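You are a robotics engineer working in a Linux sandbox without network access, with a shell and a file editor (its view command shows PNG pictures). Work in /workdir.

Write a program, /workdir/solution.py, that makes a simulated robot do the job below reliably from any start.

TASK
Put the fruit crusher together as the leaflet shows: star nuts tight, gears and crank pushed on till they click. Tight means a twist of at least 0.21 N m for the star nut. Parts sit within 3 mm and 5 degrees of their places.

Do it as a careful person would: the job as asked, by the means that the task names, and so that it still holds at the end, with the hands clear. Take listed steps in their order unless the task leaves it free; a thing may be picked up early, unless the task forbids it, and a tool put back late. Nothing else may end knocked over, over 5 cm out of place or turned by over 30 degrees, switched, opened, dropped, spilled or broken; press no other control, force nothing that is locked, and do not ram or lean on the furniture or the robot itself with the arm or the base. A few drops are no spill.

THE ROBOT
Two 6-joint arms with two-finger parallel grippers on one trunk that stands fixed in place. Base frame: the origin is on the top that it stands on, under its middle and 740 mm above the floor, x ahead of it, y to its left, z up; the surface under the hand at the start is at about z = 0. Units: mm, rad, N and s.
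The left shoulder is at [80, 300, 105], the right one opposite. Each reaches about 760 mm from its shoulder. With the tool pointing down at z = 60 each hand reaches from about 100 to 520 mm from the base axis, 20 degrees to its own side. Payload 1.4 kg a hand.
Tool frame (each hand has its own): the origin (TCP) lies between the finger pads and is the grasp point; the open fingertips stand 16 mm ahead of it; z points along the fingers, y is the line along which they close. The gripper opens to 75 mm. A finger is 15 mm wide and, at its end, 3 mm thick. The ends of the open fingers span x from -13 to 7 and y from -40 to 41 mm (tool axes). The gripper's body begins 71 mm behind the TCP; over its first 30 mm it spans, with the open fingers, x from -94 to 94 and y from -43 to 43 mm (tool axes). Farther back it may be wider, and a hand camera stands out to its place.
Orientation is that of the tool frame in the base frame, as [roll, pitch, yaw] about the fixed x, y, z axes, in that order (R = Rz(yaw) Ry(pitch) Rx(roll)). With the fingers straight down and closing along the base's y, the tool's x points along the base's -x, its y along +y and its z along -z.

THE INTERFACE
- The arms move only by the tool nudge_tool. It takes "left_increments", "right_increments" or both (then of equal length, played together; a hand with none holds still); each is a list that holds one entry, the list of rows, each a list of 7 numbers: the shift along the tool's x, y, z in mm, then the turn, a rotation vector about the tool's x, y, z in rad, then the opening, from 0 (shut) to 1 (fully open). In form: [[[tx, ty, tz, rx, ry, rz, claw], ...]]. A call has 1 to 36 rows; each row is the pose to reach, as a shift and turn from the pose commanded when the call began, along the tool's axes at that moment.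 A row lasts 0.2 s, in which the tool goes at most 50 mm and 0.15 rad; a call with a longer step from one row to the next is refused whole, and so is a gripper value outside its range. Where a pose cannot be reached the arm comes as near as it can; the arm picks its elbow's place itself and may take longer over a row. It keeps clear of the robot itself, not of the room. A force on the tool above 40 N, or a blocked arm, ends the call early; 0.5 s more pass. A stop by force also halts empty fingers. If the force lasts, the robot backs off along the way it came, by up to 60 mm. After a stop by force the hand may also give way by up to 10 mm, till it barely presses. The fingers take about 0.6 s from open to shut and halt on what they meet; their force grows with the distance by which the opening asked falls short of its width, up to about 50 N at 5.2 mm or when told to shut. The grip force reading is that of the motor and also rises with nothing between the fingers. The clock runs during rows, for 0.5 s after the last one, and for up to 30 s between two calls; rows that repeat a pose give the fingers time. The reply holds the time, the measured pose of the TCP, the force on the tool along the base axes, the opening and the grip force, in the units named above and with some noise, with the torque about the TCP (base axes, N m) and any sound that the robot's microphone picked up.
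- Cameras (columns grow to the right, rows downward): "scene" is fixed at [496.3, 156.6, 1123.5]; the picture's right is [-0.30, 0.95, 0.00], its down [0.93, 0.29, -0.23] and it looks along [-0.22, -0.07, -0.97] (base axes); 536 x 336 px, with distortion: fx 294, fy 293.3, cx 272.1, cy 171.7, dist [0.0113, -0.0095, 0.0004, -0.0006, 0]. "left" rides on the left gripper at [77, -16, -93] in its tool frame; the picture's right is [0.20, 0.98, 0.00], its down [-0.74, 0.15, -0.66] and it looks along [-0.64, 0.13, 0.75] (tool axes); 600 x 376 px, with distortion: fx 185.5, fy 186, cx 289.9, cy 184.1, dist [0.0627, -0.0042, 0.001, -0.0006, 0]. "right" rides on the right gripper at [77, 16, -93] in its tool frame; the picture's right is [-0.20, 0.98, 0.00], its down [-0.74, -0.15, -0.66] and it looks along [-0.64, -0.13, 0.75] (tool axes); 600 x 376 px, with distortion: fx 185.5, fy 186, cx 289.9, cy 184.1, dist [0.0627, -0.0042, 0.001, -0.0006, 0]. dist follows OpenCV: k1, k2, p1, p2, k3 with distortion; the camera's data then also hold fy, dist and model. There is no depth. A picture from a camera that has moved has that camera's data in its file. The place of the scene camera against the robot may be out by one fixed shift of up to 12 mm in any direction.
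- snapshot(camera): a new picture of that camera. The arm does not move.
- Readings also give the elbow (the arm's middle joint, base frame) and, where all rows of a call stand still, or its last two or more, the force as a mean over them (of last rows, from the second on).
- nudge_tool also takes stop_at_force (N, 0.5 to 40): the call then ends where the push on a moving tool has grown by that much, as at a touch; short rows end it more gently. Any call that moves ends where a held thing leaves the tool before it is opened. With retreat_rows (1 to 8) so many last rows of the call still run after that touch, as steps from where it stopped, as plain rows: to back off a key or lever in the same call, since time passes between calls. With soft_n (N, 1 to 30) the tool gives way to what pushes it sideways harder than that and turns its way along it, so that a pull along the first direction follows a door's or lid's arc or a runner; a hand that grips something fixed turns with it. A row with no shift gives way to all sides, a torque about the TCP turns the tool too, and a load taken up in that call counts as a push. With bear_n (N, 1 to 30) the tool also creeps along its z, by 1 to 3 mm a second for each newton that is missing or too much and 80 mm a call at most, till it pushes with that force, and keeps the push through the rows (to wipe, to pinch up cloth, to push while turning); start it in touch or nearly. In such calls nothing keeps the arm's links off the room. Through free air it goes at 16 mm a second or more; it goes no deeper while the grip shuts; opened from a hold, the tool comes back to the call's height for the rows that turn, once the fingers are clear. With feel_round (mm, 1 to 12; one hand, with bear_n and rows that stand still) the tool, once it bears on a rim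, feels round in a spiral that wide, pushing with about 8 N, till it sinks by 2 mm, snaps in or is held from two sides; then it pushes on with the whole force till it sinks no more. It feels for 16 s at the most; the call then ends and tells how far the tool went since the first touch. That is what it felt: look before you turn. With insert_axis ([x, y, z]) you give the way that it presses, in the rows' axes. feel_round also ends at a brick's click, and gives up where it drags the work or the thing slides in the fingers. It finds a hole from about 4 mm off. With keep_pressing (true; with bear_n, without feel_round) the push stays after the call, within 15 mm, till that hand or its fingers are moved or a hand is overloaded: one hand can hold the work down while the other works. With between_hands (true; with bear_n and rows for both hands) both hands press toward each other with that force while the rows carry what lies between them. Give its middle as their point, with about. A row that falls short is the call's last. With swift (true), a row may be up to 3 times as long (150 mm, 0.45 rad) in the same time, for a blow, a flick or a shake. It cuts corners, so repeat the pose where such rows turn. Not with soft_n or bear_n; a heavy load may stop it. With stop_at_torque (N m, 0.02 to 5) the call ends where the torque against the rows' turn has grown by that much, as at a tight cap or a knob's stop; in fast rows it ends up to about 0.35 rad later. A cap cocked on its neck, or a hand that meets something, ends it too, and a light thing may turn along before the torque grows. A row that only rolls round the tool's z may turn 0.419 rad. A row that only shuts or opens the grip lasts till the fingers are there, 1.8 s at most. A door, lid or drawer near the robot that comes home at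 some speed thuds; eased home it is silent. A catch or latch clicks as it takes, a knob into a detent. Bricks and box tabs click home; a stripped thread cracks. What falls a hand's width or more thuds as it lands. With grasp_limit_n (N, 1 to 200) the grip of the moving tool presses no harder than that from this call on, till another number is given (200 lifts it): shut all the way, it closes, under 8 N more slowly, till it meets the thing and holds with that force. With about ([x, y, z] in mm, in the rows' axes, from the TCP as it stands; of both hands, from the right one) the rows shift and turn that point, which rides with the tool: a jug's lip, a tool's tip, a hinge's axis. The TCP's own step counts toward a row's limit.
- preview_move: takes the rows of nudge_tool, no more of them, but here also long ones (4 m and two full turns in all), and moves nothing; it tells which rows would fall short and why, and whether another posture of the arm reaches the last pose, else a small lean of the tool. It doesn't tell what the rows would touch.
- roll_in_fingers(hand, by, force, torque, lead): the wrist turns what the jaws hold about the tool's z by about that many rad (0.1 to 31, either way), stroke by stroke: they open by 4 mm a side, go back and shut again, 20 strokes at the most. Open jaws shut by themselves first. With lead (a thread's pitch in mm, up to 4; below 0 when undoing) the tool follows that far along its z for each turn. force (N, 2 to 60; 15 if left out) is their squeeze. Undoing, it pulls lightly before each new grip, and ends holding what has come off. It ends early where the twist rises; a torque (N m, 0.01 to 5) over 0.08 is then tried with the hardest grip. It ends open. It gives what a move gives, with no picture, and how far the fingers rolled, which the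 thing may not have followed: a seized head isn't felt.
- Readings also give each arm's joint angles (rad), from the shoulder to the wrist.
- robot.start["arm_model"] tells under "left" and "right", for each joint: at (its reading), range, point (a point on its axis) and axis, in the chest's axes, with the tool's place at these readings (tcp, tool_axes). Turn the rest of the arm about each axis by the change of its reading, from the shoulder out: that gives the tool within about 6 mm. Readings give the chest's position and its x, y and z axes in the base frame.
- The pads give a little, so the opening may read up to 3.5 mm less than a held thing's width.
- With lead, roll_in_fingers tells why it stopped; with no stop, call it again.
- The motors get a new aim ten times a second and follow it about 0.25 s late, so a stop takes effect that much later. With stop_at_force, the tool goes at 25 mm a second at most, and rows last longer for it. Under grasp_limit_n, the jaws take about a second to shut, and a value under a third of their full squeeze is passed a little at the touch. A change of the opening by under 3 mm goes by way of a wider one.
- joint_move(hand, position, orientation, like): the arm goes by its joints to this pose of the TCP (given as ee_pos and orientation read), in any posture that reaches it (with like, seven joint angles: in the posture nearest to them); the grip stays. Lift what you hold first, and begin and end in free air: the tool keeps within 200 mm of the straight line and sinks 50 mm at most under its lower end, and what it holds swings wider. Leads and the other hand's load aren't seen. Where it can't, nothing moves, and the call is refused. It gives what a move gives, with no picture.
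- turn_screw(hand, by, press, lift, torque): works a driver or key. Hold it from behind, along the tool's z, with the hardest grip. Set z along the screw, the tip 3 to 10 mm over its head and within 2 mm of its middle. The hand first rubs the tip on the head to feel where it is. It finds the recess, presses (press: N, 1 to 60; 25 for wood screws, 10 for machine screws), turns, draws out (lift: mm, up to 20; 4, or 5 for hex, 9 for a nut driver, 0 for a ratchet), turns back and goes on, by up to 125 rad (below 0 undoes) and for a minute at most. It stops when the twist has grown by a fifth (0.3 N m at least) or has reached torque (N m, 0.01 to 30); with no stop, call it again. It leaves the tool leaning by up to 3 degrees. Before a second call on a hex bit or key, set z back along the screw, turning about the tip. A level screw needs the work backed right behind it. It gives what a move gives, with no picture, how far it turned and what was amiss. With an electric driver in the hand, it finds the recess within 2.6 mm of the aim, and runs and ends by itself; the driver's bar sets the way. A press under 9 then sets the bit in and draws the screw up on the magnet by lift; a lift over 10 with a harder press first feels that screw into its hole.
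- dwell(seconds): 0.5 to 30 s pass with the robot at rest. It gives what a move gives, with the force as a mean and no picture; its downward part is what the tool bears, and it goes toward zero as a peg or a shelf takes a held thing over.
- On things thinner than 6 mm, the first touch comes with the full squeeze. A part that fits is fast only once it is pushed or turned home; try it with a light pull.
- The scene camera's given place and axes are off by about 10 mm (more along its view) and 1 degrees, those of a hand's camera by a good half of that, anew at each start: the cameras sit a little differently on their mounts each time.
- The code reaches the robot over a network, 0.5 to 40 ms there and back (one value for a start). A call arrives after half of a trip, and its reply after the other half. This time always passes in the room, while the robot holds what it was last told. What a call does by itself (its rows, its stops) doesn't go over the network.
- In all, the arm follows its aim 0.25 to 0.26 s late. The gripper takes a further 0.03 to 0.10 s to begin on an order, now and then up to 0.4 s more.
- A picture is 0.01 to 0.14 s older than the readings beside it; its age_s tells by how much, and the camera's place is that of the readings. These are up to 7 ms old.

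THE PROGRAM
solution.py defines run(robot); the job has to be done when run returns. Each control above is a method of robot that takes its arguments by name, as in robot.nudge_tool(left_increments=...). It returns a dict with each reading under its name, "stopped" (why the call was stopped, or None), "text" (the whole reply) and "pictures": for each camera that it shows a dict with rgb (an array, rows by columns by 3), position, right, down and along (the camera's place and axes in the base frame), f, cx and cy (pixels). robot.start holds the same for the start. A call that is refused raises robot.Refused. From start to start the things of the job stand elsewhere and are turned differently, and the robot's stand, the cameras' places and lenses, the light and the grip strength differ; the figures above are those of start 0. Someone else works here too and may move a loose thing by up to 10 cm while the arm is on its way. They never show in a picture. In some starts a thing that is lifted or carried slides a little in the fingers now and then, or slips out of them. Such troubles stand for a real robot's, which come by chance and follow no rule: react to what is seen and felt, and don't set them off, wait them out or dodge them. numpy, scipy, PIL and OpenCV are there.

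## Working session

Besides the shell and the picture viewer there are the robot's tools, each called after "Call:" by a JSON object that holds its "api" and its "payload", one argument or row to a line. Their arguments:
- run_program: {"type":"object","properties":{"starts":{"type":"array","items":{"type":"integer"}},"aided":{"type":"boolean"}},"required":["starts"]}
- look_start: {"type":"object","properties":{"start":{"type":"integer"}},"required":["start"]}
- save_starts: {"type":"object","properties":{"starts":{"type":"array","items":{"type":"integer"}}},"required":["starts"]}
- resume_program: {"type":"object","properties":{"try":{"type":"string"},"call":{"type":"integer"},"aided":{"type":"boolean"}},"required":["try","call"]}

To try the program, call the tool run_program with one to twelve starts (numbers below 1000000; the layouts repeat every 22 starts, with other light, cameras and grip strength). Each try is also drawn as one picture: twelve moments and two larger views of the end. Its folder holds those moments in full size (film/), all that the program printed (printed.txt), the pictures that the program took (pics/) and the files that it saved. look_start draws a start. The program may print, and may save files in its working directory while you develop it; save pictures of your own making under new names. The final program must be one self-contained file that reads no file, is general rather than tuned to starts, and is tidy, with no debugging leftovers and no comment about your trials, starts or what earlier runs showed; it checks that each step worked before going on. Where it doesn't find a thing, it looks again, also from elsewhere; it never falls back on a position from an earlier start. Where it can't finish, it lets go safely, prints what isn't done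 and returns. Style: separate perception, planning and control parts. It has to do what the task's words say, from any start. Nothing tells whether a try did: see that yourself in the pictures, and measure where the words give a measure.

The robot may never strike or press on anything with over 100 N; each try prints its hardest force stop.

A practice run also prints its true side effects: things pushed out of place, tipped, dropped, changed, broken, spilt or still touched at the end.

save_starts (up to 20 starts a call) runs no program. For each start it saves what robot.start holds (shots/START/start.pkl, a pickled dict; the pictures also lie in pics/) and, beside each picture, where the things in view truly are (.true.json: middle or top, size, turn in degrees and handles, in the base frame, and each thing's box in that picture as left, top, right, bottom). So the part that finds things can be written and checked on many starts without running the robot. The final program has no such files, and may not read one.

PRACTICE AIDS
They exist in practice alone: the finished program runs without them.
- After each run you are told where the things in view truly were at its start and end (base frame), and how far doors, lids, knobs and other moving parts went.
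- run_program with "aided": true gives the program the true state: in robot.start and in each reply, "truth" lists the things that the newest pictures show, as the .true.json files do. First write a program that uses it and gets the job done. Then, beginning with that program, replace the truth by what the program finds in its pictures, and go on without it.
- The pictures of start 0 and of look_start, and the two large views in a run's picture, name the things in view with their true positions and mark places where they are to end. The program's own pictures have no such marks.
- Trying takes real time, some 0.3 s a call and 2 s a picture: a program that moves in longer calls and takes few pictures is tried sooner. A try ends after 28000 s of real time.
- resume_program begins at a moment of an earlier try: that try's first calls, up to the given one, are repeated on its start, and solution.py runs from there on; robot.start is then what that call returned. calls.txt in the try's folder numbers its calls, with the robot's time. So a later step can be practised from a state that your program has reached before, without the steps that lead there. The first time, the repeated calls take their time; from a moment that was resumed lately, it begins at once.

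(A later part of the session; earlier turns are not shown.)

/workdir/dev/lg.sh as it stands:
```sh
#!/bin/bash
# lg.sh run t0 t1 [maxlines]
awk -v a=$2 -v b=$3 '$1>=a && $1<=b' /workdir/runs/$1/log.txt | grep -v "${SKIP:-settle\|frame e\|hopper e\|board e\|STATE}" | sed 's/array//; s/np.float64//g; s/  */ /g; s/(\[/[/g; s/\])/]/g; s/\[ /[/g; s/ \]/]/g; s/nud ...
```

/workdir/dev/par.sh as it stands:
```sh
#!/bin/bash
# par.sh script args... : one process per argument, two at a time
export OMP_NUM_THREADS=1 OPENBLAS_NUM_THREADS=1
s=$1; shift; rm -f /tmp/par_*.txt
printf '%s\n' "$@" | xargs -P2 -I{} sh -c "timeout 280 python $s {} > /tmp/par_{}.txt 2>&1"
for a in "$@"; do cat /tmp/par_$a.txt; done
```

```bash
cd /workdir/dev; a=$(grep "DONE 7" ../runs/026_start45/log.txt | awk '{print $1}'); SKIP='frame e\|hopper e\|board e\|STATE\|stops so far\|settle\|strokes' W=170 ./lg.sh 026_start45 $a 2000 48; grep "DONE" ../runs/026_start78/log.txt | cut -c1-30 | tr '\n' ';'; grep "== star" ../runs/026_start78/log.txt | sed 's/  */ /g' | cut -c1-170; grep -c strokes ../runs/026_start78/log.txt;  grep strokes ../runs/026_start78/log.txt | awk 'NR%14==1' | cut -c1-110
```

```text
 556.7 DONE 7 hopper [0.5 1.6 1.1 -0. 0.2 -0.] ([-1., -1., 139.], -90.0, 0) [[290.0, -40.0], 90.0)]
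 556.7 == star nut left lies [273.1 301.8 23.5] grip [0. 0.7 -0.7] [0. -6.4 19.6] final [192.6 -34.7 138.7] [0.2 -0.7 -0.7] 5.2 cpu149
 571.9 p81l nut e0.75 t0.62 sh1.00 len219 d [0.2 -1.3 0.7] [0.3 0.2 0.5] near+0.00 
 574.7 p82l nut e0.77 t0.49 sh1.00 len242 d [0.8 -0.6 0.3] [0.6 0.4 -0.] near+0.00 
 582.7 p83l nut e0.78 t0.87 sh0.81 len229 d [0.5 -1.3 -0.3] [3.2 1.2 -3.1] near+0.02 
 582.7 took gap 28.2 inhand [-0. 0.1 1. -3.3 -0.2 -2.6] ([-17., 343., 43.], -122.0, 1)
 582.7 == star nut left held [275.6 301.6 54.9] grip [-0. 0.7 -0.7] [0.4 -7.5 18.2] final [192.2 -33.7 137.2] [0.2 -0.7 -0.7] 5.1 cpu151
 591.8 p84l nut e0.75 t0.51 sh0.80 len227 d [0.6 -0.4 -0.1] [-0.1 0.3 -1.] near+-0.00 
 593.3 p85l nut e0.75 t0.46 sh0.80 len226 d [0.4 -0.2 -0.1] [-0.2 0.1 -2.5] near+-0.00 
 598.6 p86r nut e0.66 t0.81 sh0.53 len111 d [-0.8 1.1 1.1] [5.1 4.5 27.3] WIDE from 0.52 
 598.6 align 1 [-1.7 1.5 16.1] [4.6 4.8 26.5] F [1.3 0.1 3.] gap 28.2 ([-96., 1., 134.], -84.0, 3)
 603.7 poise 13.700000000000003 [-0.2 -0.5 14.5] [-0. -0.2 0.1] F [-1.4 -0.2 1.6] gap 28.2 ([-96., 1., 134.], -84.0, 3)
 605.2 push 7.700000000000003 2 2 [-0.4 0.6 10.2] [0.5 0.1 -0.2] F [-0.3 0.4 7.5] gap 28.2 ([-96., 1., 134.], -84.0, 3)
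 609.9 bring_home [3.6 7.9 15.8] [1.4 1.5 -28.9] F [-1.2 -1.8 -3.3] gap 28.2 ([-96., 1., 134.], -84.0, 3)
 614.8 poise 13.700000000000003 [1. -0.3 13.4] [-0.1 0. -0.1] F [0.4 -4. 1.] gap 28.2 ([-96., 1., 134.], -84.0, 3)
 616.2 push 7.700000000000003 2 2 [1.4 -1.3 10.4] [-0.5 -0.3 -0.1] F [-0.3 0.9 4.9] gap 28.2 ([-96., 1., 134.], -84.0, 3)
 620.4 bring_home [-8.5 1. 10.3] [0.3 2. -36.1] F [-0.7 -1.2 -2.8] gap 28.2 ([-96., 1., 134.], -84.0, 3)
 625.6 poise 13.700000000000003 [0.1 1.1 15.8] [-0.3 0.1 -0.1] F [-1.6 2.5 -4.9] gap 28.2 ([-96., 1., 134.], -84.0, 3)
 627.3 push 7.700000000000003 2 2 [0.6 1.2 10.5] [-0.2 -0.1 -0.1] F [0.1 0.5 5.5] gap 28.2 ([-96., 1., 134.], -84.0, 3)
 631.5 bring_home [-8.3 1.4 10.7] [0.3 1.4 -35.9] F [0.2 -1. -3.1] gap 28.2 ([-96., 1., 134.], -84.0, 3)
 634.8 poise 13.700000000000003 [-1.6 0.3 12.4] [0.3 0.3 0.1] F [0.7 1. 2.2] gap 28.2 ([-96., 1., 134.], -84.0, 3)
 636.2 push 7.700000000000003 2 2 [-0.9 -2.8 10.4] [-0.7 -0.2 -0.1] F [0.8 -1.5 3.9] gap 28.2 ([-96., 1., 134.], -84.0, 3)
 640.4 bring_home [-7.5 0.8 9.8] [0.5 1. -35.4] F [0.1 -1.6 -3.3] gap 28.2 ([-96., 1., 134.], -84.0, 3)
 645.5 poise 13.700000000000003 [-0.3 -1.7 12.6] [0.1 0. 0.] F [-0.4 -3. 0.1] gap 28.2 ([-96., 1., 134.], -84.0, 3)
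 646.9 push 7.700000000000003 2 2 [-0.3 -1.4 10.3] [-0. -0. 0.1] F [0.2 -3.9 4.4] gap 28.2 ([-96., 1., 134.], -84.0, 3)
 651.1 bring_home [-8.5 0.7 10.1] [0.3 1.7 -35.5] F [0.1 -0.3 -2.5] gap 28.2 ([-96., 1., 134.], -84.0, 3)
 653.5 p87l nut e0.81 t0.46 sh0.75 len145 d [0.2 -1.6 -1.1] [-4.4 -2.9 -0.3] near+0.02 
 657.5 p88r nut e0.74 t0.53 sh0.43 len92 d [1.2 3.6 0.4] [-1.2 -1.9 -18.8] WIDE from 0.39 
 657.5 align 3 [-4.9 -9.4 17.1] [-4.8 -3.9 -17.] F [0.6 3.5 -3.1] gap 28.2 ([-98., -2., 133.], -111.0, 8)
 662.0 poise 13.700000000000003 [0.4 -0.2 13.9] [0.2 -0.1 -0.4] F [0.6 3.8 -2.3] gap 28.2 ([-98., -2., 133.], -111.0, 8)
 663.5 push 7.700000000000003 2 2 [-2.1 -0.9 10.] [0.2 0.6 0.] F [-0.2 -0.7 7.] gap 28.2 ([-98., -2., 133.], -111.0, 8)
 668.9 bring_home [-2.6 -2.1 9.9] [-0. 0.4 -35.4] F [-0.1 0. 0.2] gap 28.2 ([-98., -2., 133.], -111.0, 8)
 687.8 p89r nut e0.61 t0.68 sh1.00 len203 d [-2.1 1. -4.1] [-1.2 -1.3 -1.1] near+-0.00 
 690.3 p90r nut e0.70 t0.65 sh1.00 len224 d [-1.1 1.5 -2.6] [-0.8 -0.2 -1.7] near+0.00 
 822.7 wrench out 0.0 twist -0.01 gap 28.2 rise -0.6 angle 60 F [0.1 0.5 0.3] [-0.3 0.3 0.7]
 825.6 p91r nut e0.61 t0.57 sh0.86 len164 d [-0.1 -1.1 -2.1] [-0.1 0.2 2.7] near+0.00 
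 825.6 DONE 8 star nut [-1.6 -0.3 -1.6 -1.7 -0.8 -0.] ([-95., 4., 119.], -122.0, 0) [[293.0, -37.0], 88.0)]
 825.6 == star nut left lies [214.4 370. 23.6] grip [0. -0.5 -0.9] [0. 2.1 23.2] rest [396. -211.4 36.3] [0.6 -0.1 -0.8] 14.4 cpu170
 845.9 p92l nut e0.94 t0.88 sh1.00 len155 d [-0.5 -1.6 -0.1] [-0.2 0.2 -0.] near+0.00 
 848.4 p93l nut e0.89 t0.63 sh1.00 len175 d [-0. -0.3 -0.4] [0.1 0.3 -0.] near+0.00 
 854.5 p94l nut e0.85 t0.69 sh0.81 len155 d [-0.4 0.2 -0.6] [2.3 1.4 -0.1] near+-0.00 
 854.5 took gap 28.5 inhand [-0.3 0.2 -0.8 2.2 0.5 -0.1] ([-81., 406., 42.], 6.0, 2)
 854.5 == star nut left held [215.1 369.6 53.8] grip [0. -0.5 -0.8] [0.1 2.8 23.9] rest [395.3 -211.2 36.8] [0.6 -0.1 -0.8] 15.4 cpu177
 878.0 p95l nut e0.84 t0.76 sh0.81 len155 d [0. 0.1 0.1] [0.2 0.2 0.4] near+0.00 
 880.9 #392 None the left forearm leant on something, up to 4 N
 884.6 p96l nut e0.80 t0.77 sh1.00 len179 d [3.4 -0.3 -2.5] [-2.3 0.4 -2.8] 
 884.6 == star nut right lies [398. -217.4 23.2] grip [0. -0.3 -1.] [0. 1.7 31.5] final [386. -42.5 150.4] [0.3 0.1 -1.] 6.1 cpu181
 902.4 p97r nut e0.72 t0.72 sh1.00 len211 d [2.9 -2. -3.3] [1.1 2.1 1.3] WIDE from 0.46 
 301.5 DONE 0 pulp dish [-1.  ; 347.7 DONE 1 bearing [ 0.8 -0; 406.9 DONE 2 bearing [-1.1 -0; 460.7 DONE 3 bearing [-1.1 -0; 561.4 DONE 4 bearing [-0.8  0; 614.2 DONE 5 white roller [ 0; 678.9 DONE 6 black roller [ 0; 716.7 DONE 7 hopper [-0.3  1.; 924.4 DONE 8 star nut [-0.7  ;1821.9 DONE 9 star nut [ 0.   ;1889.2 DONE 10 white gear [ 0.;1952.6 DONE 11 black gear [ 0.;2020.5 DONE 12 crank [-0.5 -0.; 716.7 == star nut left lies [229.3 437.2 23.5] grip [ 0. -0.6 -0.8] [ 0. 6. 20.4] final [195.1 21.3 139.5] [ 0.2 -0.6 -0.8] 5.5 cpu205
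 738.8 == star nut left held [231.4 438.8 56. ] grip [-0. -0.6 -0.8] [ 0. 6.8 21.3] final [193.4 21.4 140.3] [ 0.3 -0.5 -0.8] 4.6 cpu206
 924.4 == star nut left lies [133.2 175.7 11.3] grip [ 0. -0.5 -0.9] [ 0. 5.8 31.5] final [386.7 21.5 150.3] [ 0. -0.5 -0.9] 10.6 cpu229
 967.6 == star nut left held [130.6 174.1 41.7] grip [ 0. -0.5 -0.8] [-0.1 7.9 30.1] rest [201.5 193.3 42.1] [ 0. -0.5 -0.8] 14.8 cpu243
1122.5 == star nut left lies [209.9 191.1 25. ] grip [ 0. -0.7 -0.7] [ 0. 6.4 19.6] rest [196.2 182.2 31.6] [ 0.6 0.4 -0.7] 14.2 cpu299
1160.7 == star nut left held [209.3 193. 54.1] grip [ 0. -0.7 -0.7] [-0.1 7.4 20.2] rest [195.9 182. 32.2] [ 0.6 0.4 -0.7] 15.0 cpu318
1221.1 == star nut left lies [212. 193.8 25.1] grip [ 0. 0.7 -0.7] [ 0. -6.4 19.6] rest [196.7 182.7 31.6] [ 0.6 0.4 -0.7] 14.2 cpu351
1254.0 == star nut left held [212. 193.9 54.2] grip [-0. 0.7 -0.7] [ 0.2 -7.2 18.9] rest [204.6 189.6 34.5] [-0.2 -0.3 -0.9] 14.7 cpu371
1348.3 == star nut left lies [208.8 206.6 26.7] grip [ 0. -0.9 -0.5] [ 0. 6.3 16.5] rest [379.8 254.1 32.9] [ 0.3 -0.6 -0.8] 16.5 cpu408
1386.6 == star nut left held [208.2 205.7 57.3] grip [-0. -0.9 -0.5] [ 0. 5.8 17.2] rest [380.2 253.5 33.3] [ 0.3 -0.6 -0.8] 16.7 cpu425
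1415.8 == star nut left lies [381.2 255.7 23. ] grip [ 0. 0.5 -0.9] [ 0. -5.8 31.5] final [387.8 21.6 150.3] [ 0. -0.5 -0.9] 10.2 cpu438
1441.3 == star nut left held [380.5 255.4 54. ] grip [-0. 0.5 -0.9] [ 0.3 -5.9 31. ] final [386.4 21.5 149.9] [ 0. -0.5 -0.9] 7.5 cpu447
66
 799.3  strokes 3 out 4.9 twist 0.08 gap 28.6 rise -0.4 angle 60 F [-2.3 -5.3  0.1] [ 0.7  0.3 -0.6]
1503.8  strokes 3 out 8.5 twist 0.08 gap 28.6 rise 1.3 angle 15 F [ 5.  -3.6  3.6] [0.7 0.4 2.3]
1581.6  strokes 3 out 6.7 twist 0.10 gap 28.6 rise 1.0 angle 15 F [ 5.4 -3.7  4.3] [2.8 0.6 1.2]
1662.9  strokes 3 out 5.0 twist 0.07 gap 28.6 rise -1.4 angle 15 F [ 4.  -2.9  5.2] [ 0.5  0.6 -1. ]
1742.8  strokes 3 out 3.2 twist 0.03 gap 28.6 rise -1.0 angle 15 F [ 6.4 -4.4  3.7] [ 0.   1.4 -0.4]
```

```bash
cd /workdir/dev; mv nt.py nutfit.py; rm -rf __pycache__/nt*; export OMP_NUM_THREADS=1 OPENBLAS_NUM_THREADS=1; ./par.sh nutfit.py 026_start62 026_start45 026_start78 024_start47 2>&1 | tail -40 | cut -c1-160; grep -h -o "the [a-z ]* leant[^N]*N\|the [a-z ]* struck[^N]*N" ../runs/02[2-6]*/log.txt | sort | uniq -c; grep -l "leant\|struck" ../runs/02[2-6]*/log.txt; grep -n "self.start\b" ../src/*.py
```

```text
026_start62 11 score old/new 0.51 0.57 least 0.24 0.37 moved 0.09 6.7
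    [187.0, 180.0, 12.0, 0.58, -0.54, 2.01, 0.34, 0.59, -0.54, 2.04, 0.42]
    [188.0, 180.0, 12.0, 0.24, 3.0, -2.47, 0.29, 0.39, -0.54, 2.55, 1.21]
    [210.0, 180.0, 12.0, 0.58, -0.64, 2.28, 0.58, 0.61, -0.64, 2.28, 0.48]
    [211.0, 180.0, 12.0, 0.27, 3.57, -2.17, 0.95, 0.41, -0.56, 2.55, 1.02]
    [246.0, 180.0, 12.0, 0.59, -0.61, 2.18, 0.69, 0.62, -0.61, 2.18, 0.62]
    [247.0, 180.0, 12.0, 0.24, 3.38, -2.71, 0.73, 0.37, -0.57, 2.73, 1.11]
026_start45 24 score old/new 0.74 0.73 least 0.63 0.64 moved 0.02 0.2
026_start78 20 score old/new 0.74 0.73 least 0.57 0.59 moved 0.03 2.3
    [99.0, 1.0, 158.0, 0.71, -0.7, -0.62, 0.25, 0.63, 1.21, -1.01, -1.04]
024_start47 38 score old/new 0.74 0.74 least 0.55 0.57 moved 0.01 0.6
    [119.0, 180.0, 12.0, 0.76, 0.22, 1.41, -0.79, 0.8, 0.22, 1.41, -0.8]
    [120.0, 180.0, 12.0, 0.57, 0.5, 1.54, -0.86, 0.65, 0.5, 1.54, -0.83]
    [121.0, 180.0, 41.0, 0.67, -0.08, 1.42, -0.88, 0.7, -0.1, 1.43, -0.84]
      7 the left forearm leant on something, up to 10 N
      3 the left forearm leant on something, up to 11 N
      4 the left forearm leant on something, up to 12 N
      8 the left forearm leant on something, up to 13 N
      6 the left forearm leant on something, up to 14 N
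      2 the left forearm leant on something, up to 15 N
     10 the left forearm leant on something, up to 16 N
      7 the left forearm leant on something, up to 17 N
      1 the left forearm leant on something, up to 18 N
      4 the left forearm leant on something, up to 4 N
      3 the left forearm leant on something, up to 5 N
      2 the left forearm leant on something, up to 6 N
      4 the left forearm leant on something, up to 7 N
      5 the left forearm leant on something, up to 8 N
      4 the left forearm leant on something, up to 9 N
../runs/022_start13/log.txt
../runs/022_start14/log.txt
../runs/022_start18/log.txt
../runs/023_start25/log.txt
../runs/026_start45/log.txt
../src/o_mounting.py:167:        self.start = self.goal = self.goal @ rot_z(self.angle)
```

```bash
cd /workdir/src; cat l_plans.py k_space.py
```

```text
# ======================================================================
# Planning II: which hand takes a part, how, and where it is put down on the way
# ======================================================================

BACK_OFF, LIFT, HOVER = 35.0, 30.0, 5.0
PICK_PLAYS, DROP_PLAYS = (8.0, 4.0), (3.5, 2.0)
HOP_COST, DISH_SLIDE = 3.0, 1.0
FIRST_TURN, STROKE_PLAY = 35 * DEG, 4.0
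NUDGE_DEPTH, NUDGE_START, NUDGE_RISE = 7.0, 9.0, 80.0


class Station:
    """Equivalent poses in which a part is taken or left, and what each grip of each hand costs there.

    The costs start as cheap guesses; the full check is made only for those that a plan relies on.
    """

    def __init__(self, spaces, grips, poses, extra=0.0, way_out=LIFT * Z, plays=DROP_PLAYS):
        self.spaces, self.grips, self.poses, self.way_out, self.choices = spaces, grips, poses, way_out, plays
        self.tools = poses[:, None] @ np.array([grip.tool for grip in grips])
        self.costs = np.array([self.guess(space) for space in spaces]) + np.reshape(extra, (-1, 1))
        self.plays = {}

    def guess(self, space):
        hand = space.hand
        costs = np.maximum(awkwardness(hand, hand.motors_for(self.tools)),
                           awkwardness(hand, hand.motors_for(moved(self.tools, self.way_out))))
        tools = self.tools[np.isfinite(costs)]
        lowest = space.height(apply(tools, np.vstack([HAND_HULL, hand.camera_shape.corners[8::2]]))).min(-1)
        costs[np.isfinite(costs)] += np.where(lowest > -3, 0.5 * (1 + tools[:, 2, 2]), np.inf)
        return costs

    def carried(self, variant, grip):
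        """Tool poses that are passed with the part in the hand."""
        return np.array([moved(self.tools[variant, grip], self.way_out * k) for k in (0.3, 0.6, 1)])

    def check(self, arm, variant, grip):
        space, tool, width = self.spaces[arm], self.tools[variant, grip], self.grips[grip].width
        hand, leeway = space.hand, self.grips[grip].leeway + space.leeway
        backing = hand.motors_for(np.array([moved(tool @ shift(z=-back), up * Z)
                                            for back, up in ((0, 0), (12, 0), (BACK_OFF, 0), (BACK_OFF, 25))]))
        carrying = hand.motors_for(self.carried(variant, grip))
        best = np.inf, 0.0
        if hand.room(np.vstack([backing[:3], carrying])).min() > 0.03 and hand.room(backing[3]) > -0.1:
            for extra, play in enumerate(self.choices):
                if extra < best[0]:
                    beside, above = map(np.min, space.clearance(backing, min(width + 2 * play, FULL_GAP), fine=True))
                    if above + leeway + space.leeway > 1.0:
                        best = min(best, (extra + crowding(beside + leeway) + 1.5 * max(1 - above / 6, 0) ** 2, play))
        if best[0] < np.inf:
            best = best[0] + crowding(space.clearance(carrying, width, fine=True)[0].min() + leeway) / 2, best[1]
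        self.costs[arm, variant, grip] += best[0]
        self.plays[arm, variant, grip] = best[1]


class StudStation(Station):
    """A nut has to be turned onto its stud before it is let go."""

    def carried(self, variant, grip):
        turning = self.poses[variant] @ rot_z(FIRST_TURN * np.array([0.5, 1])) @ self.grips[grip].tool
        return np.vstack([super().carried(variant, grip), moved(turning, 0.6 * self.way_out), moved(turning, self.way_out)])


def crowding(clearance):
    return 4 * max(1 - clearance / 8, 0) ** 2 if clearance > 0.3 else np.inf


def wrist_levers(hand, tools, points, direction):
    """With what lever a force along the direction at each point bends the wrist of a hand at each tool pose."""
    links = hand.links_at(np.nan_to_num(hand.motors_for(tools)))
    return np.linalg.norm([(np.cross(points - link[..., :3, 3], direction) * link[..., :3, axis]).sum(-1)
                           for link, axis in zip(links[3:], (1, 0, 2))], axis=0)


@dataclass
class Hop:
    """One carry: the hand takes the part at source with the grip and leaves it at target."""
    hand: Hand
    grip: Grip
    source: np.ndarray
    target: np.ndarray
    way_out: np.ndarray
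    pick_play: float
    drop_play: float
    final: bool
    cost: float


def cheapest_chain(first, rests, last, most_hops):
    """The cheapest carries from first to last by way of rests, as (cost, [(from, to, arm, grip)])."""
    grip_costs = np.array([grip.cost for grip in first.grips]) + HOP_COST
    takes, leaves = [first] + [take for _, take in rests], [leave for leave, _ in rests] + [last]
    taking = np.array([(s.costs.min(1) + grip_costs).ravel() for s in takes])
    leaving = np.array([s.costs.min(1).ravel() for s in leaves])
    reached, history, best = np.r_[0, np.full(len(rests), np.inf)], [], (np.inf, [])
    for _ in range(most_hops):
        holding = reached[:, None] + taking
        arriving = holding.min(0) + leaving
        history.append((holding.argmin(0), arriving.argmin(1)))
        if arriving[-1].min() < best[0]:
            chain, to = [], len(rests)
            for sources, holds in reversed(history):
                chain.insert(0, (takes[sources[holds[to]]], leaves[to], *divmod(holds[to], len(first.grips))))
                to = sources[holds[to]] - 1
            best = arriving[-1].min(), chain
        reached = np.r_[np.inf, arriving[:-1].min(1)]
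    return best


def checked_chain(first, rests, last, most_hops):
    """The first carry of the cheapest chain that stands the full check, or None."""
    for _ in range(1500):
        cost, chain = cheapest_chain(first, rests, last, most_hops)
        if not chain:
            return None
        uses = [(station, arm, station.costs[arm, :, grip].argmin(), grip)
                for source, target, arm, grip in chain for station in (source, target)]
        doubtful = [use for use in uses if use[1:] not in use[0].plays]
        if not doubtful:
            (source, arm, start, grip), (target, _, end, _) = uses[:2]
            return Hop(source.spaces[arm].hand, first.grips[grip], source.poses[start], target.poses[end], source.way_out,
                       source.plays[arm, start, grip], target.plays[arm, end, grip], target is last, cost)
        doubtful[0][0].check(*doubtful[0][1:])
    return None


class Planner:
    """A grip is the less liked the more often it has been tried on a part."""

    def __init__(self, world):
        self.world, self.tried = world, []

    def spaces(self, part, leeway=0.0):
        return [Space(self.world, hand, ignore=[part], other_arm=False, leeway=leeway) for hand in self.world.hands]

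    def seat_station(self, spaces, grips, seat):
        kind, frame = seat.kind, self.world.frame.pose
        outward = frame[:3, :3] @ seat.outward
        poses, extra = frame @ seat.local @ kind.symmetries, 0.0
        if kind is DISH:
            leans = np.array([6, 8, 11])
            poses = np.array([turned(p, -lean * DEG * p[:3, 1], apply(p, (kind.shape.low[0] + 3, 0, 0)))
                              for p in poses @ shift(x=DISH_SLIDE) for lean in leans])
            extra = np.tile(leans / 5, 2)
        elif kind in (WHITE_ROLLER, BLACK_ROLLER):
            drops = np.array([0, 5, 9])
            poses, extra = np.vstack([moved(poses, drop * Z) for drop in drops]), np.repeat(drops / 4, len(poses))
        elif kind in (NUT, CRANK):
            poses = poses[0] @ rot_z(np.arange(24) * PI / 12)
            extra = (1 + poses[:, 2, 0]) * (kind is CRANK)
        station = (StudStation if kind is NUT else Station)(spaces, grips, poses, extra, outward * (seat.travel + HOVER))
        station.costs[..., [not grip.mounts for grip in grips]] = np.inf
        if seat.clicks:
            station.costs += [wrist_levers(space.hand, station.tools, poses[0, :3, 3], outward) / 30 for space in spaces]
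        return station

    def free_spots(self, space, part):
        """Places on the board with room around them: near the part, and near some within easy reach."""
        board, reach = self.world.board, part.shape.radius
        half = board.shape.high[:2] - max(0.8 * reach, 35)
        spots = apply(board.pose, grid(np.linspace(-half[0], half[0], 14), np.linspace(-half[1], half[1], 38), 15))
        room = space.distances(spots, 150.0) - reach
        wishes = [part.middle[:2], (430, 0), (400, 220), (400, -220), (260, 380), (260, -380)]
        picks = {np.argmin(np.linalg.norm(spots[:, :2] - wish, axis=1) + 6 * np.maximum(55 - room, 0)) for wish in wishes}
        return [spots[k, :2] for k in sorted(picks) if room[k] > 12]

    def rest_stations(self, spaces, grips, part, rests):
        """Pairs of stations, for leaving the part on the board in one of the rests and for taking it up again."""
        kind, pairs = part.kind, []
        for spot, rest in itertools.product(self.free_spots(spaces[0], part), rests):
            leans, costs = kind.leans(rest)
            extra = np.repeat(costs, kind.symmetry) + norm(spot - part.middle[:2]) / 600
            for yaw in np.arange(0, 2 * PI / (kind.symmetry if rest[2, 2] > 0.9 else 1) - 0.01, PI / 6):
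                poses = np.array([kind.standing(rot_z(yaw) @ lean, *spot, BOARD_TOP) for lean in leans])
                pairs.append((Station(spaces, grips, (poses[:, None] @ kind.symmetries).reshape(-1, 4, 4), extra),
                              Station(spaces, grips, poses[0] @ kind.symmetries, 0.2, plays=PICK_PLAYS)))
        return pairs

    def pick_station(self, spaces, part, way_out):
        """The fingers may come to a small part at a slant to its sides, since it rights itself between them."""
        kind, lying = part.kind, part.pose @ part.kind.symmetries
        slants = [(placed, side, share * kind.teeter) for placed in lying for side in placed[:3, :2].T
                  for share in (0.5, -0.5, 1, -1) if kind.teeter and abs(side[2]) < 0.5]
        poses = [turned(placed, angle * unit(np.cross(Z, side)), part.middle) for placed, side, angle in slants]
        station = Station(spaces, kind.grips, np.array([*lying, *poses]), 0.0, way_out, PICK_PLAYS)
        for variant, (_, side, angle) in enumerate(slants, len(lying)):
            closes_on_side = np.abs(station.tools[variant, :, :3, 1] @ side) > 0.9
            station.costs[:, variant] += np.where(closes_on_side, 10 * abs(angle), np.inf)
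        for hop in (hop for tried, hop in self.tried if tried is part):
            station.costs[self.world.hands.index(hop.hand), :, kind.grips.index(hop.grip)] += 1.5
        return station

    def holding_station(self, spaces, part):
        """In a hand, the grip that the part is held with is the only one to begin with."""
        hand, kind = self.world.holder(part), part.kind
        actual = Grip(inverse(part.local), hand.grip.width, 1.0, hand.grip.mounts, leeway=1.5)
        station, use = Station(spaces, kind.grips + [actual], part.pose[None]), (self.world.hands.index(hand), 0, len(kind.grips))
        station.costs[:] = np.inf
        station.costs[use] = station.plays[use] = 0.0
        return station

    def first_hop(self, spaces, part, seat):
        """A part is put down on the way only if that is much the easier, and as it lies only if that is needed too."""
        way_out = self.world.frame.pose[:3, :3] @ seat.outward * (seat.travel + HOVER) if part.parent else LIFT * Z
        first = self.holding_station(spaces, part) if self.world.holder(part) else self.pick_station(spaces, part, way_out)
        last, kind, rests = self.seat_station(spaces, first.grips, seat), part.kind, []
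        hop, lying = checked_chain(first, [], last, 1), kind.nearest_rest(part.pose)[0]
        for rest, fair_cost in ((0, 3 * HOP_COST), (1 if lying == 3 else lying, 5 * HOP_COST)):
            if (not hop or hop.cost > fair_cost) and (rest or not rests):
                rests += self.rest_stations(spaces, first.grips, part, kind.rests[rest:rest + 1])
                hop = checked_chain(first, rests, last, 5) or hop
        return hop

    def next_hop(self, part, seat):
        """The first carry on the part's way to its seat; if there is no other way, the hand may graze things."""
        for leeway in (0.0, 2.0):
            hop = self.first_hop(self.spaces(part, leeway), part, seat)
            if hop:
                return hop
        raise Setback(f"no way to take the {part.kind.name} to its seat")

    def way_to_put_down(self, part):
        """A carry that leaves a held part on the board."""
        spaces = self.spaces(part)
        first = self.holding_station(spaces, part)
        for leave, _ in self.rest_stations(spaces, first.grips, part, part.kind.rests):
            hop = checked_chain(first, [], leave, 1)
            if hop:
                return hop
        raise Setback(f"no place to put the {part.kind.name} down")


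@dataclass
class Stroke:
    """A hand's turn of a nut: from this pose of the tool in the seat's axes, clockwise by the angle."""
    hand: Hand
    tool: np.ndarray
    angle: float
    worth: float


def first_turn(world, hand, end, travel):
    """The longest turn with which the hand can bring the nut that it holds to this pose on the top of its stud."""
    angles, space = np.arange(FIRST_TURN, 110 * DEG, 5 * DEG), Space(world, hand, other_arm=False)
    tools, fits = end @ rot_z(angles) @ inverse(hand.held.local), np.ones(len(angles), bool)
    for out in (travel - 2, travel + 20):
        motors = hand.motors_for(moved(tools, out * Z))
        fits &= hand.room(motors) > 0.06
        if fits.any():
            fits[fits] = space.clearance(motors[fits], hand.gap, fine=True)[0] > 3.5
    return angles[max(np.argmin(np.r_[fits, False]) - 1, 0)]


def best_stroke(world, seat):
    """The longest turn that a hand can give the nut all the way down its stud."""
    yaws, strokes = -np.arange(72) * 5 * DEG, []
    for hand, depth, lean in itertools.product(world.hands, (9, 12), range(0, 36, 5)):
        space, fits = Space(world, hand, ignore=[seat.part], other_arm=False), np.ones(len(yaws), bool)
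        tools = rot_z(yaws) @ shift(z=NUT_TOP - depth / 2) @ rot_y(PI - lean * DEG) @ shift(1, 0, depth / 2 - 16)
        for out in (0, seat.travel):
            motors = hand.motors_for(world.frame.pose @ seat.local @ moved(tools, out * Z))
            fits &= hand.room(motors) > 0.04
            if fits.any():
                fits[fits] = space.clearance(motors[fits], NUT_WIDTH + 2 * STROKE_PLAY, fine=True)[0] > 2
        for first in np.flatnonzero(fits):
            angle = (np.argmin(np.r_[np.roll(fits, -first)[:25], False]) - 1) * 5 * DEG
            strokes.append(Stroke(hand, tools[first], angle, angle * (1 + depth / 30 - lean / 100)))
    best = max(strokes, key=lambda stroke: stroke.worth, default=None)
    if not best or best.angle < 10 * DEG:
        raise Setback("no room to turn the star nut")
    return best


def best_nudge(world, dish, way, travel):
    """The hand that best pushes the dish so far along one of its axes with shut fingertips, from inside.

    Returns it with the tool's pose at which they touch the wall, in the dish's axes.
    """
    tips = np.vstack([apply(placed, finger.skin(1.6)) for finger, placed in world.hands[0].fingers(np.eye(4), SHUT)])
    tips, tools, options = tips[tips[:, 2] > 16 - NUDGE_DEPTH], [], []
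    for lean, yaw, pitch in itertools.product(np.arange(0, 26, 2.5), np.arange(0, 360, 7.5), range(0, 21, 5)):
        rotation = turn(np.cross(way, Z) * lean * DEG) @ rot_z(yaw * DEG) @ rot_y(PI - pitch * DEG)
        points = apply(rotation, tips)
        touching = points[points @ way > (points @ way).max() - 0.3].mean(0) * (1, 1, 0) + points[:, 2].min() * Z
        if rotation[:3, 0] @ way > -0.1:
            tools.append(moved(rotation, way * DISH_INSIDE + (DISH.shape.high[2] - NUDGE_DEPTH) * Z - touching))
    stops = [share * NUDGE_RISE * Z - NUDGE_START * way for share in (1, 0.3, 0)] + [travel * way]
    for hand in world.hands:
        space = Space(world, hand, ignore=[dish], other_arm=False)
        for tool in tools:
            motors = hand.motors_for(dish.pose @ np.array([moved(tool, stop) for stop in stops]))
            cost = awkwardness(hand, motors[1:]).max() + sweep(hand.motors, motors[0]) / 2000 + 3 * (1 + tool[2, 2])
            if cost < np.inf and hand.room(motors[0]) > -0.1:
                options.append((cost + crowding(space.clearance(motors, SHUT, fine=True)[0].min() + 1), hand, tool))
    cost, hand, tool = min(options, key=lambda option: option[0], default=(np.inf, None, None))
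    if cost == np.inf:
        raise Setback("no room to nudge the pulp dish")
    return hand, tool


def framing(x, y):
    """How far inside a hand's picture, and how far beside its shut fingers, the ray x, y, 1 lies."""
    return np.min([1.35 - np.abs(x), 0.9 - np.abs(y), 0.7 * (np.abs(x) - y - 0.1)], axis=0)


def viewpoints(hand, points, distances, count=12000):
    """Joint angles, chosen by chance, at which the hand's camera has one of the points beside its fingers.

    Returns them with the camera's poses and what it costs to go there, the cheapest first.
    """
    rng = np.random.default_rng(2)
    points = points[rng.integers(len(points), size=count)]
    postures = rng.uniform([-0.5, 0, 0, 0.9, 0.4, -2], [0.5, 0, 0, 3.5, 2.75, 2], (count, 6))
    postures[:, 0] -= hand.side * np.arctan2(*(points - arm_foot(hand.side))[:, 1::-1].T)
    cameras = hand.tool_at(postures) @ hand.camera.local
    rays = rng.uniform([-0.75, -0.9, 1], [0.75, 0.9, 1], (10 * count, 3))
    rays = unit(rays[framing(*rays.T[:2]) > 0.22][:count])
    cameras[:, :3, 3] = points - np.einsum("nij,nj->ni", cameras[:, :3, :3], rays) * rng.uniform(*distances, (count, 1))
    motors = hand.motors_for(cameras @ inverse(hand.camera.local))
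    costs = np.nan_to_num(awkwardness(hand, motors) + sweep(hand.motors, motors) / 500, nan=np.inf, posinf=np.inf)
    order = np.argsort(costs)[:np.isfinite(costs).sum()]
    return motors[order], cameras[order], costs[order]


def in_the_open(bodies, point, eyes, berth=3.0):
    """Which of the eyes have none of the bodies between themselves and the point, nor within the berth of that line."""
    sees = np.ones(len(eyes), bool)
    for shape, placed in bodies:
        back = inverse(placed)
        margin = min(berth, shape.outside_by(apply(back, point[None]))[0] - 0.5)
        sees[sees] = ~shape.hides(apply(back, point), apply(back, eyes[sees]), margin)
    return sees


def cheapest_free(space, motors, costs):
    """The number of the cheapest posture that is well clear of everything, or None."""
    order = np.argsort(costs)[:min(np.isfinite(costs).sum(), 600)]
    for first in range(0, len(order), 30):
        some = order[first:first + 30]
        some = some[space.free(motors[some], space.hand.gap if space.hand.held else SHUT, space.hand.held) > 22]
        if len(some):
            return some[0]
    return None


def view_for(space, thing, point, distances, taste):
    """Joint angles from which the hand's camera sees a point of a thing, or None.

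    taste gives a cost for directions from the point to the camera.
    """
    motors, cameras, costs = viewpoints(space.hand, point[None], distances)
    rays = cameras[:, :3, 3] - point
    costs += np.linalg.norm(rays, axis=1) / 60 + taste(unit(rays))
    costs[(rays[:, 2] < 0) | ~in_the_open(space.world.bodies(but=thing) + space.other_arm, point, point + rays)] = np.inf
    best = cheapest_free(space, motors, costs)
    return None if best is None else motors[best]


def view_quality(cameras, point, blinds=()):
    """How well a camera at each of these poses shows a point that lies low, from 0 to 1."""
    rays = cameras[:, :3, 3] - point
    x, y, z = -np.einsum("nji,nj->in", cameras[:, :3, :3], rays)
    x, y, distance = x / np.maximum(z, 1), y / np.maximum(z, 1), np.linalg.norm(rays, axis=1)
    quality = np.prod(np.clip([5 * framing(x, y), 4 * rays[:, 2] / distance - 1.9, (420 - distance) / 260], 0, 1), axis=0)
    quality[quality > 0] *= in_the_open(blinds, point, cameras[quality > 0, :3, 3])
    return quality


def most_telling_view(world, points, wishes, earlier):
    """The hand and its joint angles that show most of what the earlier camera poses have not; or None."""
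    options = []
    for hand in world.hands:
        motors, cameras, costs = (values[:1500] for values in viewpoints(hand, points, (150, 300)))
        cameras, gains = np.vstack([cameras, *(camera[None] for camera in earlier)]), 0.0
        for point, wish in zip(points, wishes):
            blinds = [(shape, placed) for shape, placed in world.bodies() if norm(placed[:3, 3] - point) < 2.5 * shape.radius]
            new, old = np.split(view_quality(cameras, point, blinds), [len(motors)])
            new_rays, old_rays = np.split(unit(cameras[:, :3, 3] - point), [len(motors)])
            sameness = 0.6 + 0.4 * np.exp(12 * (new_rays @ old_rays[old > 0].T - 1))
            gains += wish * new * np.prod(1 - np.minimum(1.6 * old[old > 0], 0.95) * sameness, axis=1)
        costs = (costs + sweep(world.other(hand).motors, PARKED) / 150) / 6 - np.log(gains + 1e-9)
        best = cheapest_free(Space(world, hand, other_arm=False, floor=world.unseen_height), motors, costs)
        options += [] if best is None else [(costs[best], hand, motors[best])]
    return min(options, key=lambda option: option[0])[1:] if options else None
# ======================================================================
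# Planning I: clearance and routes through free air
# ======================================================================

class Setback(Exception):
    """A step did not go as planned; the message says what was seen or felt."""


class NoWay(Setback):
    """An arm cannot get where it should through free air."""


FAR = 30.0
HAND_HULL = np.vstack([PALM.corners, grid((-76, 6), (-48, 48), -60.7), PAD + 20 * Y, PAD - 20 * Y])


@functools.cache
def hand_skin(shape, fine):
    """Points on a part of the hand; the fine ones lie close along its edges."""
    if not fine:
        return shape.skin(20)
    return np.vstack([shape.skin(20), shape.edges.points[::1 + (shape in FINGERS)]])


class Space:
    """What a hand has to keep clear of. Things that are not known may stand anywhere up to the floor.

    leeway is by how much the hand may seem to graze things where it takes or leaves a part; the floor by twice that.
    """

    def __init__(self, world, hand, ignore=(), other_arm=True, floor=0.0, leeway=0.0):
        self.world, self.hand, self.floor, self.leeway, self.bodies = world, hand, floor, leeway, []
        self.on_board = inverse(world.board.pose)
        self.add((thing.kind.bulk or thing.shape, thing.pose) for thing in world.things
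                 if thing.known and thing not in ignore and thing.parent is not hand.tool and thing is not world.board)
        self.other_arm = world.other(hand).bodies() if other_arm else []
        self.add([(STAND, np.eye(4)), (BLOCK, world.board.pose)] + self.other_arm)

    def add(self, bodies):
        self.bodies += [(shape, inverse(placed), apply(placed, shape.corners)) for shape, placed in bodies]

    def height(self, points):
        """How far points are from the board, the table and the floor."""
        beside = (np.abs(apply(self.on_board, points)[..., :2]) - self.world.board.shape.high[:2]).max(-1)
        return np.minimum(points[..., 2] - self.floor, np.maximum(beside, points[..., 2] - BOARD_TOP))

    def distances(self, points, far=FAR):
        """From each point to the nearest body, as far as far."""
        flat = points.reshape(-1, 3)
        result, low, high = np.full(len(flat), far), flat.min(0) - far, flat.max(0) + far
        for shape, back, corners in self.bodies:
            if (corners.max(0) > low).all() and (corners.min(0) < high).all():
                local = apply(back, flat)
                near = np.flatnonzero(((local > shape.low - far) & (local < shape.high + far)).all(1))
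                if len(near):
                    result[near] = np.minimum(result[near], shape.outside_by(local[near]))
        return result.reshape(points.shape[:-1])

    def poking(self, tools, parts):
        """For a stack of tool poses, how far the bodies' corners are from the parts of the hand."""
        corners, nearest = np.vstack([corners for _, _, corners in self.bodies]), np.full(len(tools), FAR)
        corners = corners[np.linalg.norm(corners - tools[:, None, :3, 3], axis=2).min(0) < 190]
        for shape, placed in parts:
            local = apply(inverse(tools @ placed), corners)
            near = ((local > shape.low - 10) & (local < shape.high + 10)).all(2)
            if near.any():
                np.minimum.at(nearest, np.nonzero(near)[0], shape.outside_by(local[near]))
        return nearest

    def clearance(self, motors, gap, held=None, fine=False):
        """For a stack of joint angles, how far arm, hand and what it holds are from the bodies and from the floor."""
        hand = self.hand
        parts = hand.fingers(np.eye(4), gap) + [(PALM, np.eye(4)), (hand.camera_shape, np.eye(4))]
        skin = [apply(placed, hand_skin(shape, fine)) for shape, placed in parts]
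        skin += [apply(held.local, held.shape.skin(15))] if held else []
        links = hand.links_at(motors)
        tools = links[5] @ shift(*TOOL_OUT) @ hand.tool.local
        points = apply(tools, np.vstack(skin))
        balls = np.stack([apply(links[link], middle) for link, middle in LINK_BALLS], 1)
        nearest = np.minimum(self.distances(points), LINK_SHAPES[1].outside_by(
            apply(inverse(links[1]), points).reshape(-1, 3)).reshape(points.shape[:-1])).min(1)
        nearest = np.minimum(nearest, self.distances(balls, FAR + LINK_RADIUS).min(1) - LINK_RADIUS)
        nearest = np.minimum(nearest, self.poking(tools, parts))
        return nearest, np.minimum(self.height(points).min(1), self.height(balls).min(1) - LINK_RADIUS)

    def free(self, motors, gap, held=None, fine=False):
        return np.minimum(*self.clearance(motors, gap, held, fine))

    def stops_between(self, ends):
        """Joint angles that a route may pass: first a few likely ones, then many that are chosen by chance."""
        hand, rng, likely = self.hand, np.random.default_rng(1), []
        for end in ends:
            tool = hand.tool_at(end)
            likely += [hand.motors_for(moved(tool @ shift(z=-back), up * Z)) for back in (0, 40) for up in (30, 70, 130)]
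            likely += [hand.motors_for(moved(tool, 40 * heading(k * PI / 2) + 80 * Z)) for k in range(4)]
            likely += [end - angle * np.eye(6)[1] for angle in (0.15, 0.35, 0.6)]
        middle = ends.mean(0) * [1, 0, 0, 0, 0, 1] + [0, -0.1, 1.3, 1.2, PI / 2, 0]
        scatter = np.linspace(0, 1, 56)[:, None] * rng.normal(0, [0.6, 0.3, 0.3, 0.3, 0.4, 0.6], (3, 56, 6))
        by_chance = np.vstack(np.array([middle, *ends])[:, None] + scatter)
        return [stops[hand.room(stops) > -0.02] for stops in (np.vstack([likely, by_chance[:56:4]]), by_chance)]

    def route(self, start, goal, gap, held=None):
        """Joint angles to pass through from start to goal, keeping well clear except near those two."""
        hand, ends = self.hand, np.array([start, goal])
        tips, margins = hand.tool_at(ends)[:, :3, 3], self.free(ends, gap, held) - 2
        likely, by_chance = self.stops_between(ends)
        stops = np.vstack([ends, likely, by_chance])

        def clear(motors, slope):
            away = np.linalg.norm(hand.tool_at(motors)[:, None, :3, 3] - tips, axis=2)
            return self.free(motors, gap, held) > np.minimum((margins + slope * away).min(1), 6 + 70 * slope)

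        @functools.cache
        def passable(a, b, slope):
            path = np.linspace(stops[a], stops[b], int(sweep(stops[a], stops[b]) / 20) + 5)[1:-1]
            return all(clear(path[k::3], slope).all() for k in (1, 2, 0))

        few = 2 + len(likely)
        for slope, count in ((0.2, few), (0.1, few), (0.1, len(stops)), (0.01, len(stops))):
            lengths = sweep(stops[:count, None], stops[:count]) + 150
            if not passable(0, 1, slope):
                lengths[:, 2 + np.flatnonzero(~clear(stops[2:count], slope))] = np.inf
            for _ in range(8 * count):
                before, way = dijkstra(lengths, indices=0, return_predecessors=True)[1], [1]
                while way[0] > 0:
                    way.insert(0, before[way[0]])
                if way[0] < 0:
                    break
                blocked = next((leg for leg in zip(way, way[1:]) if not passable(*leg, slope)), None)
                if not blocked:
                    return list(stops[way[1:]])
                lengths[blocked] = np.inf
        raise NoWay(f"no free way for the {hand.name} arm")


def awkwardness(hand, motors):
    """A cost for postures near the joints' ends, with a folded wrist, or far stretched; infinite if out of reach."""
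    room = hand.room(motors)
    cost = (8 * np.maximum(0.2 - room, 0) + 3 * np.maximum(np.abs(motors[..., 4] - PI / 2) - 0.9, 0)
            + 0.1 * np.abs(motors[..., 5]) + np.maximum(1.0 - motors[..., 2], 0))
    return np.where(room > 0.05, cost, np.inf)
```

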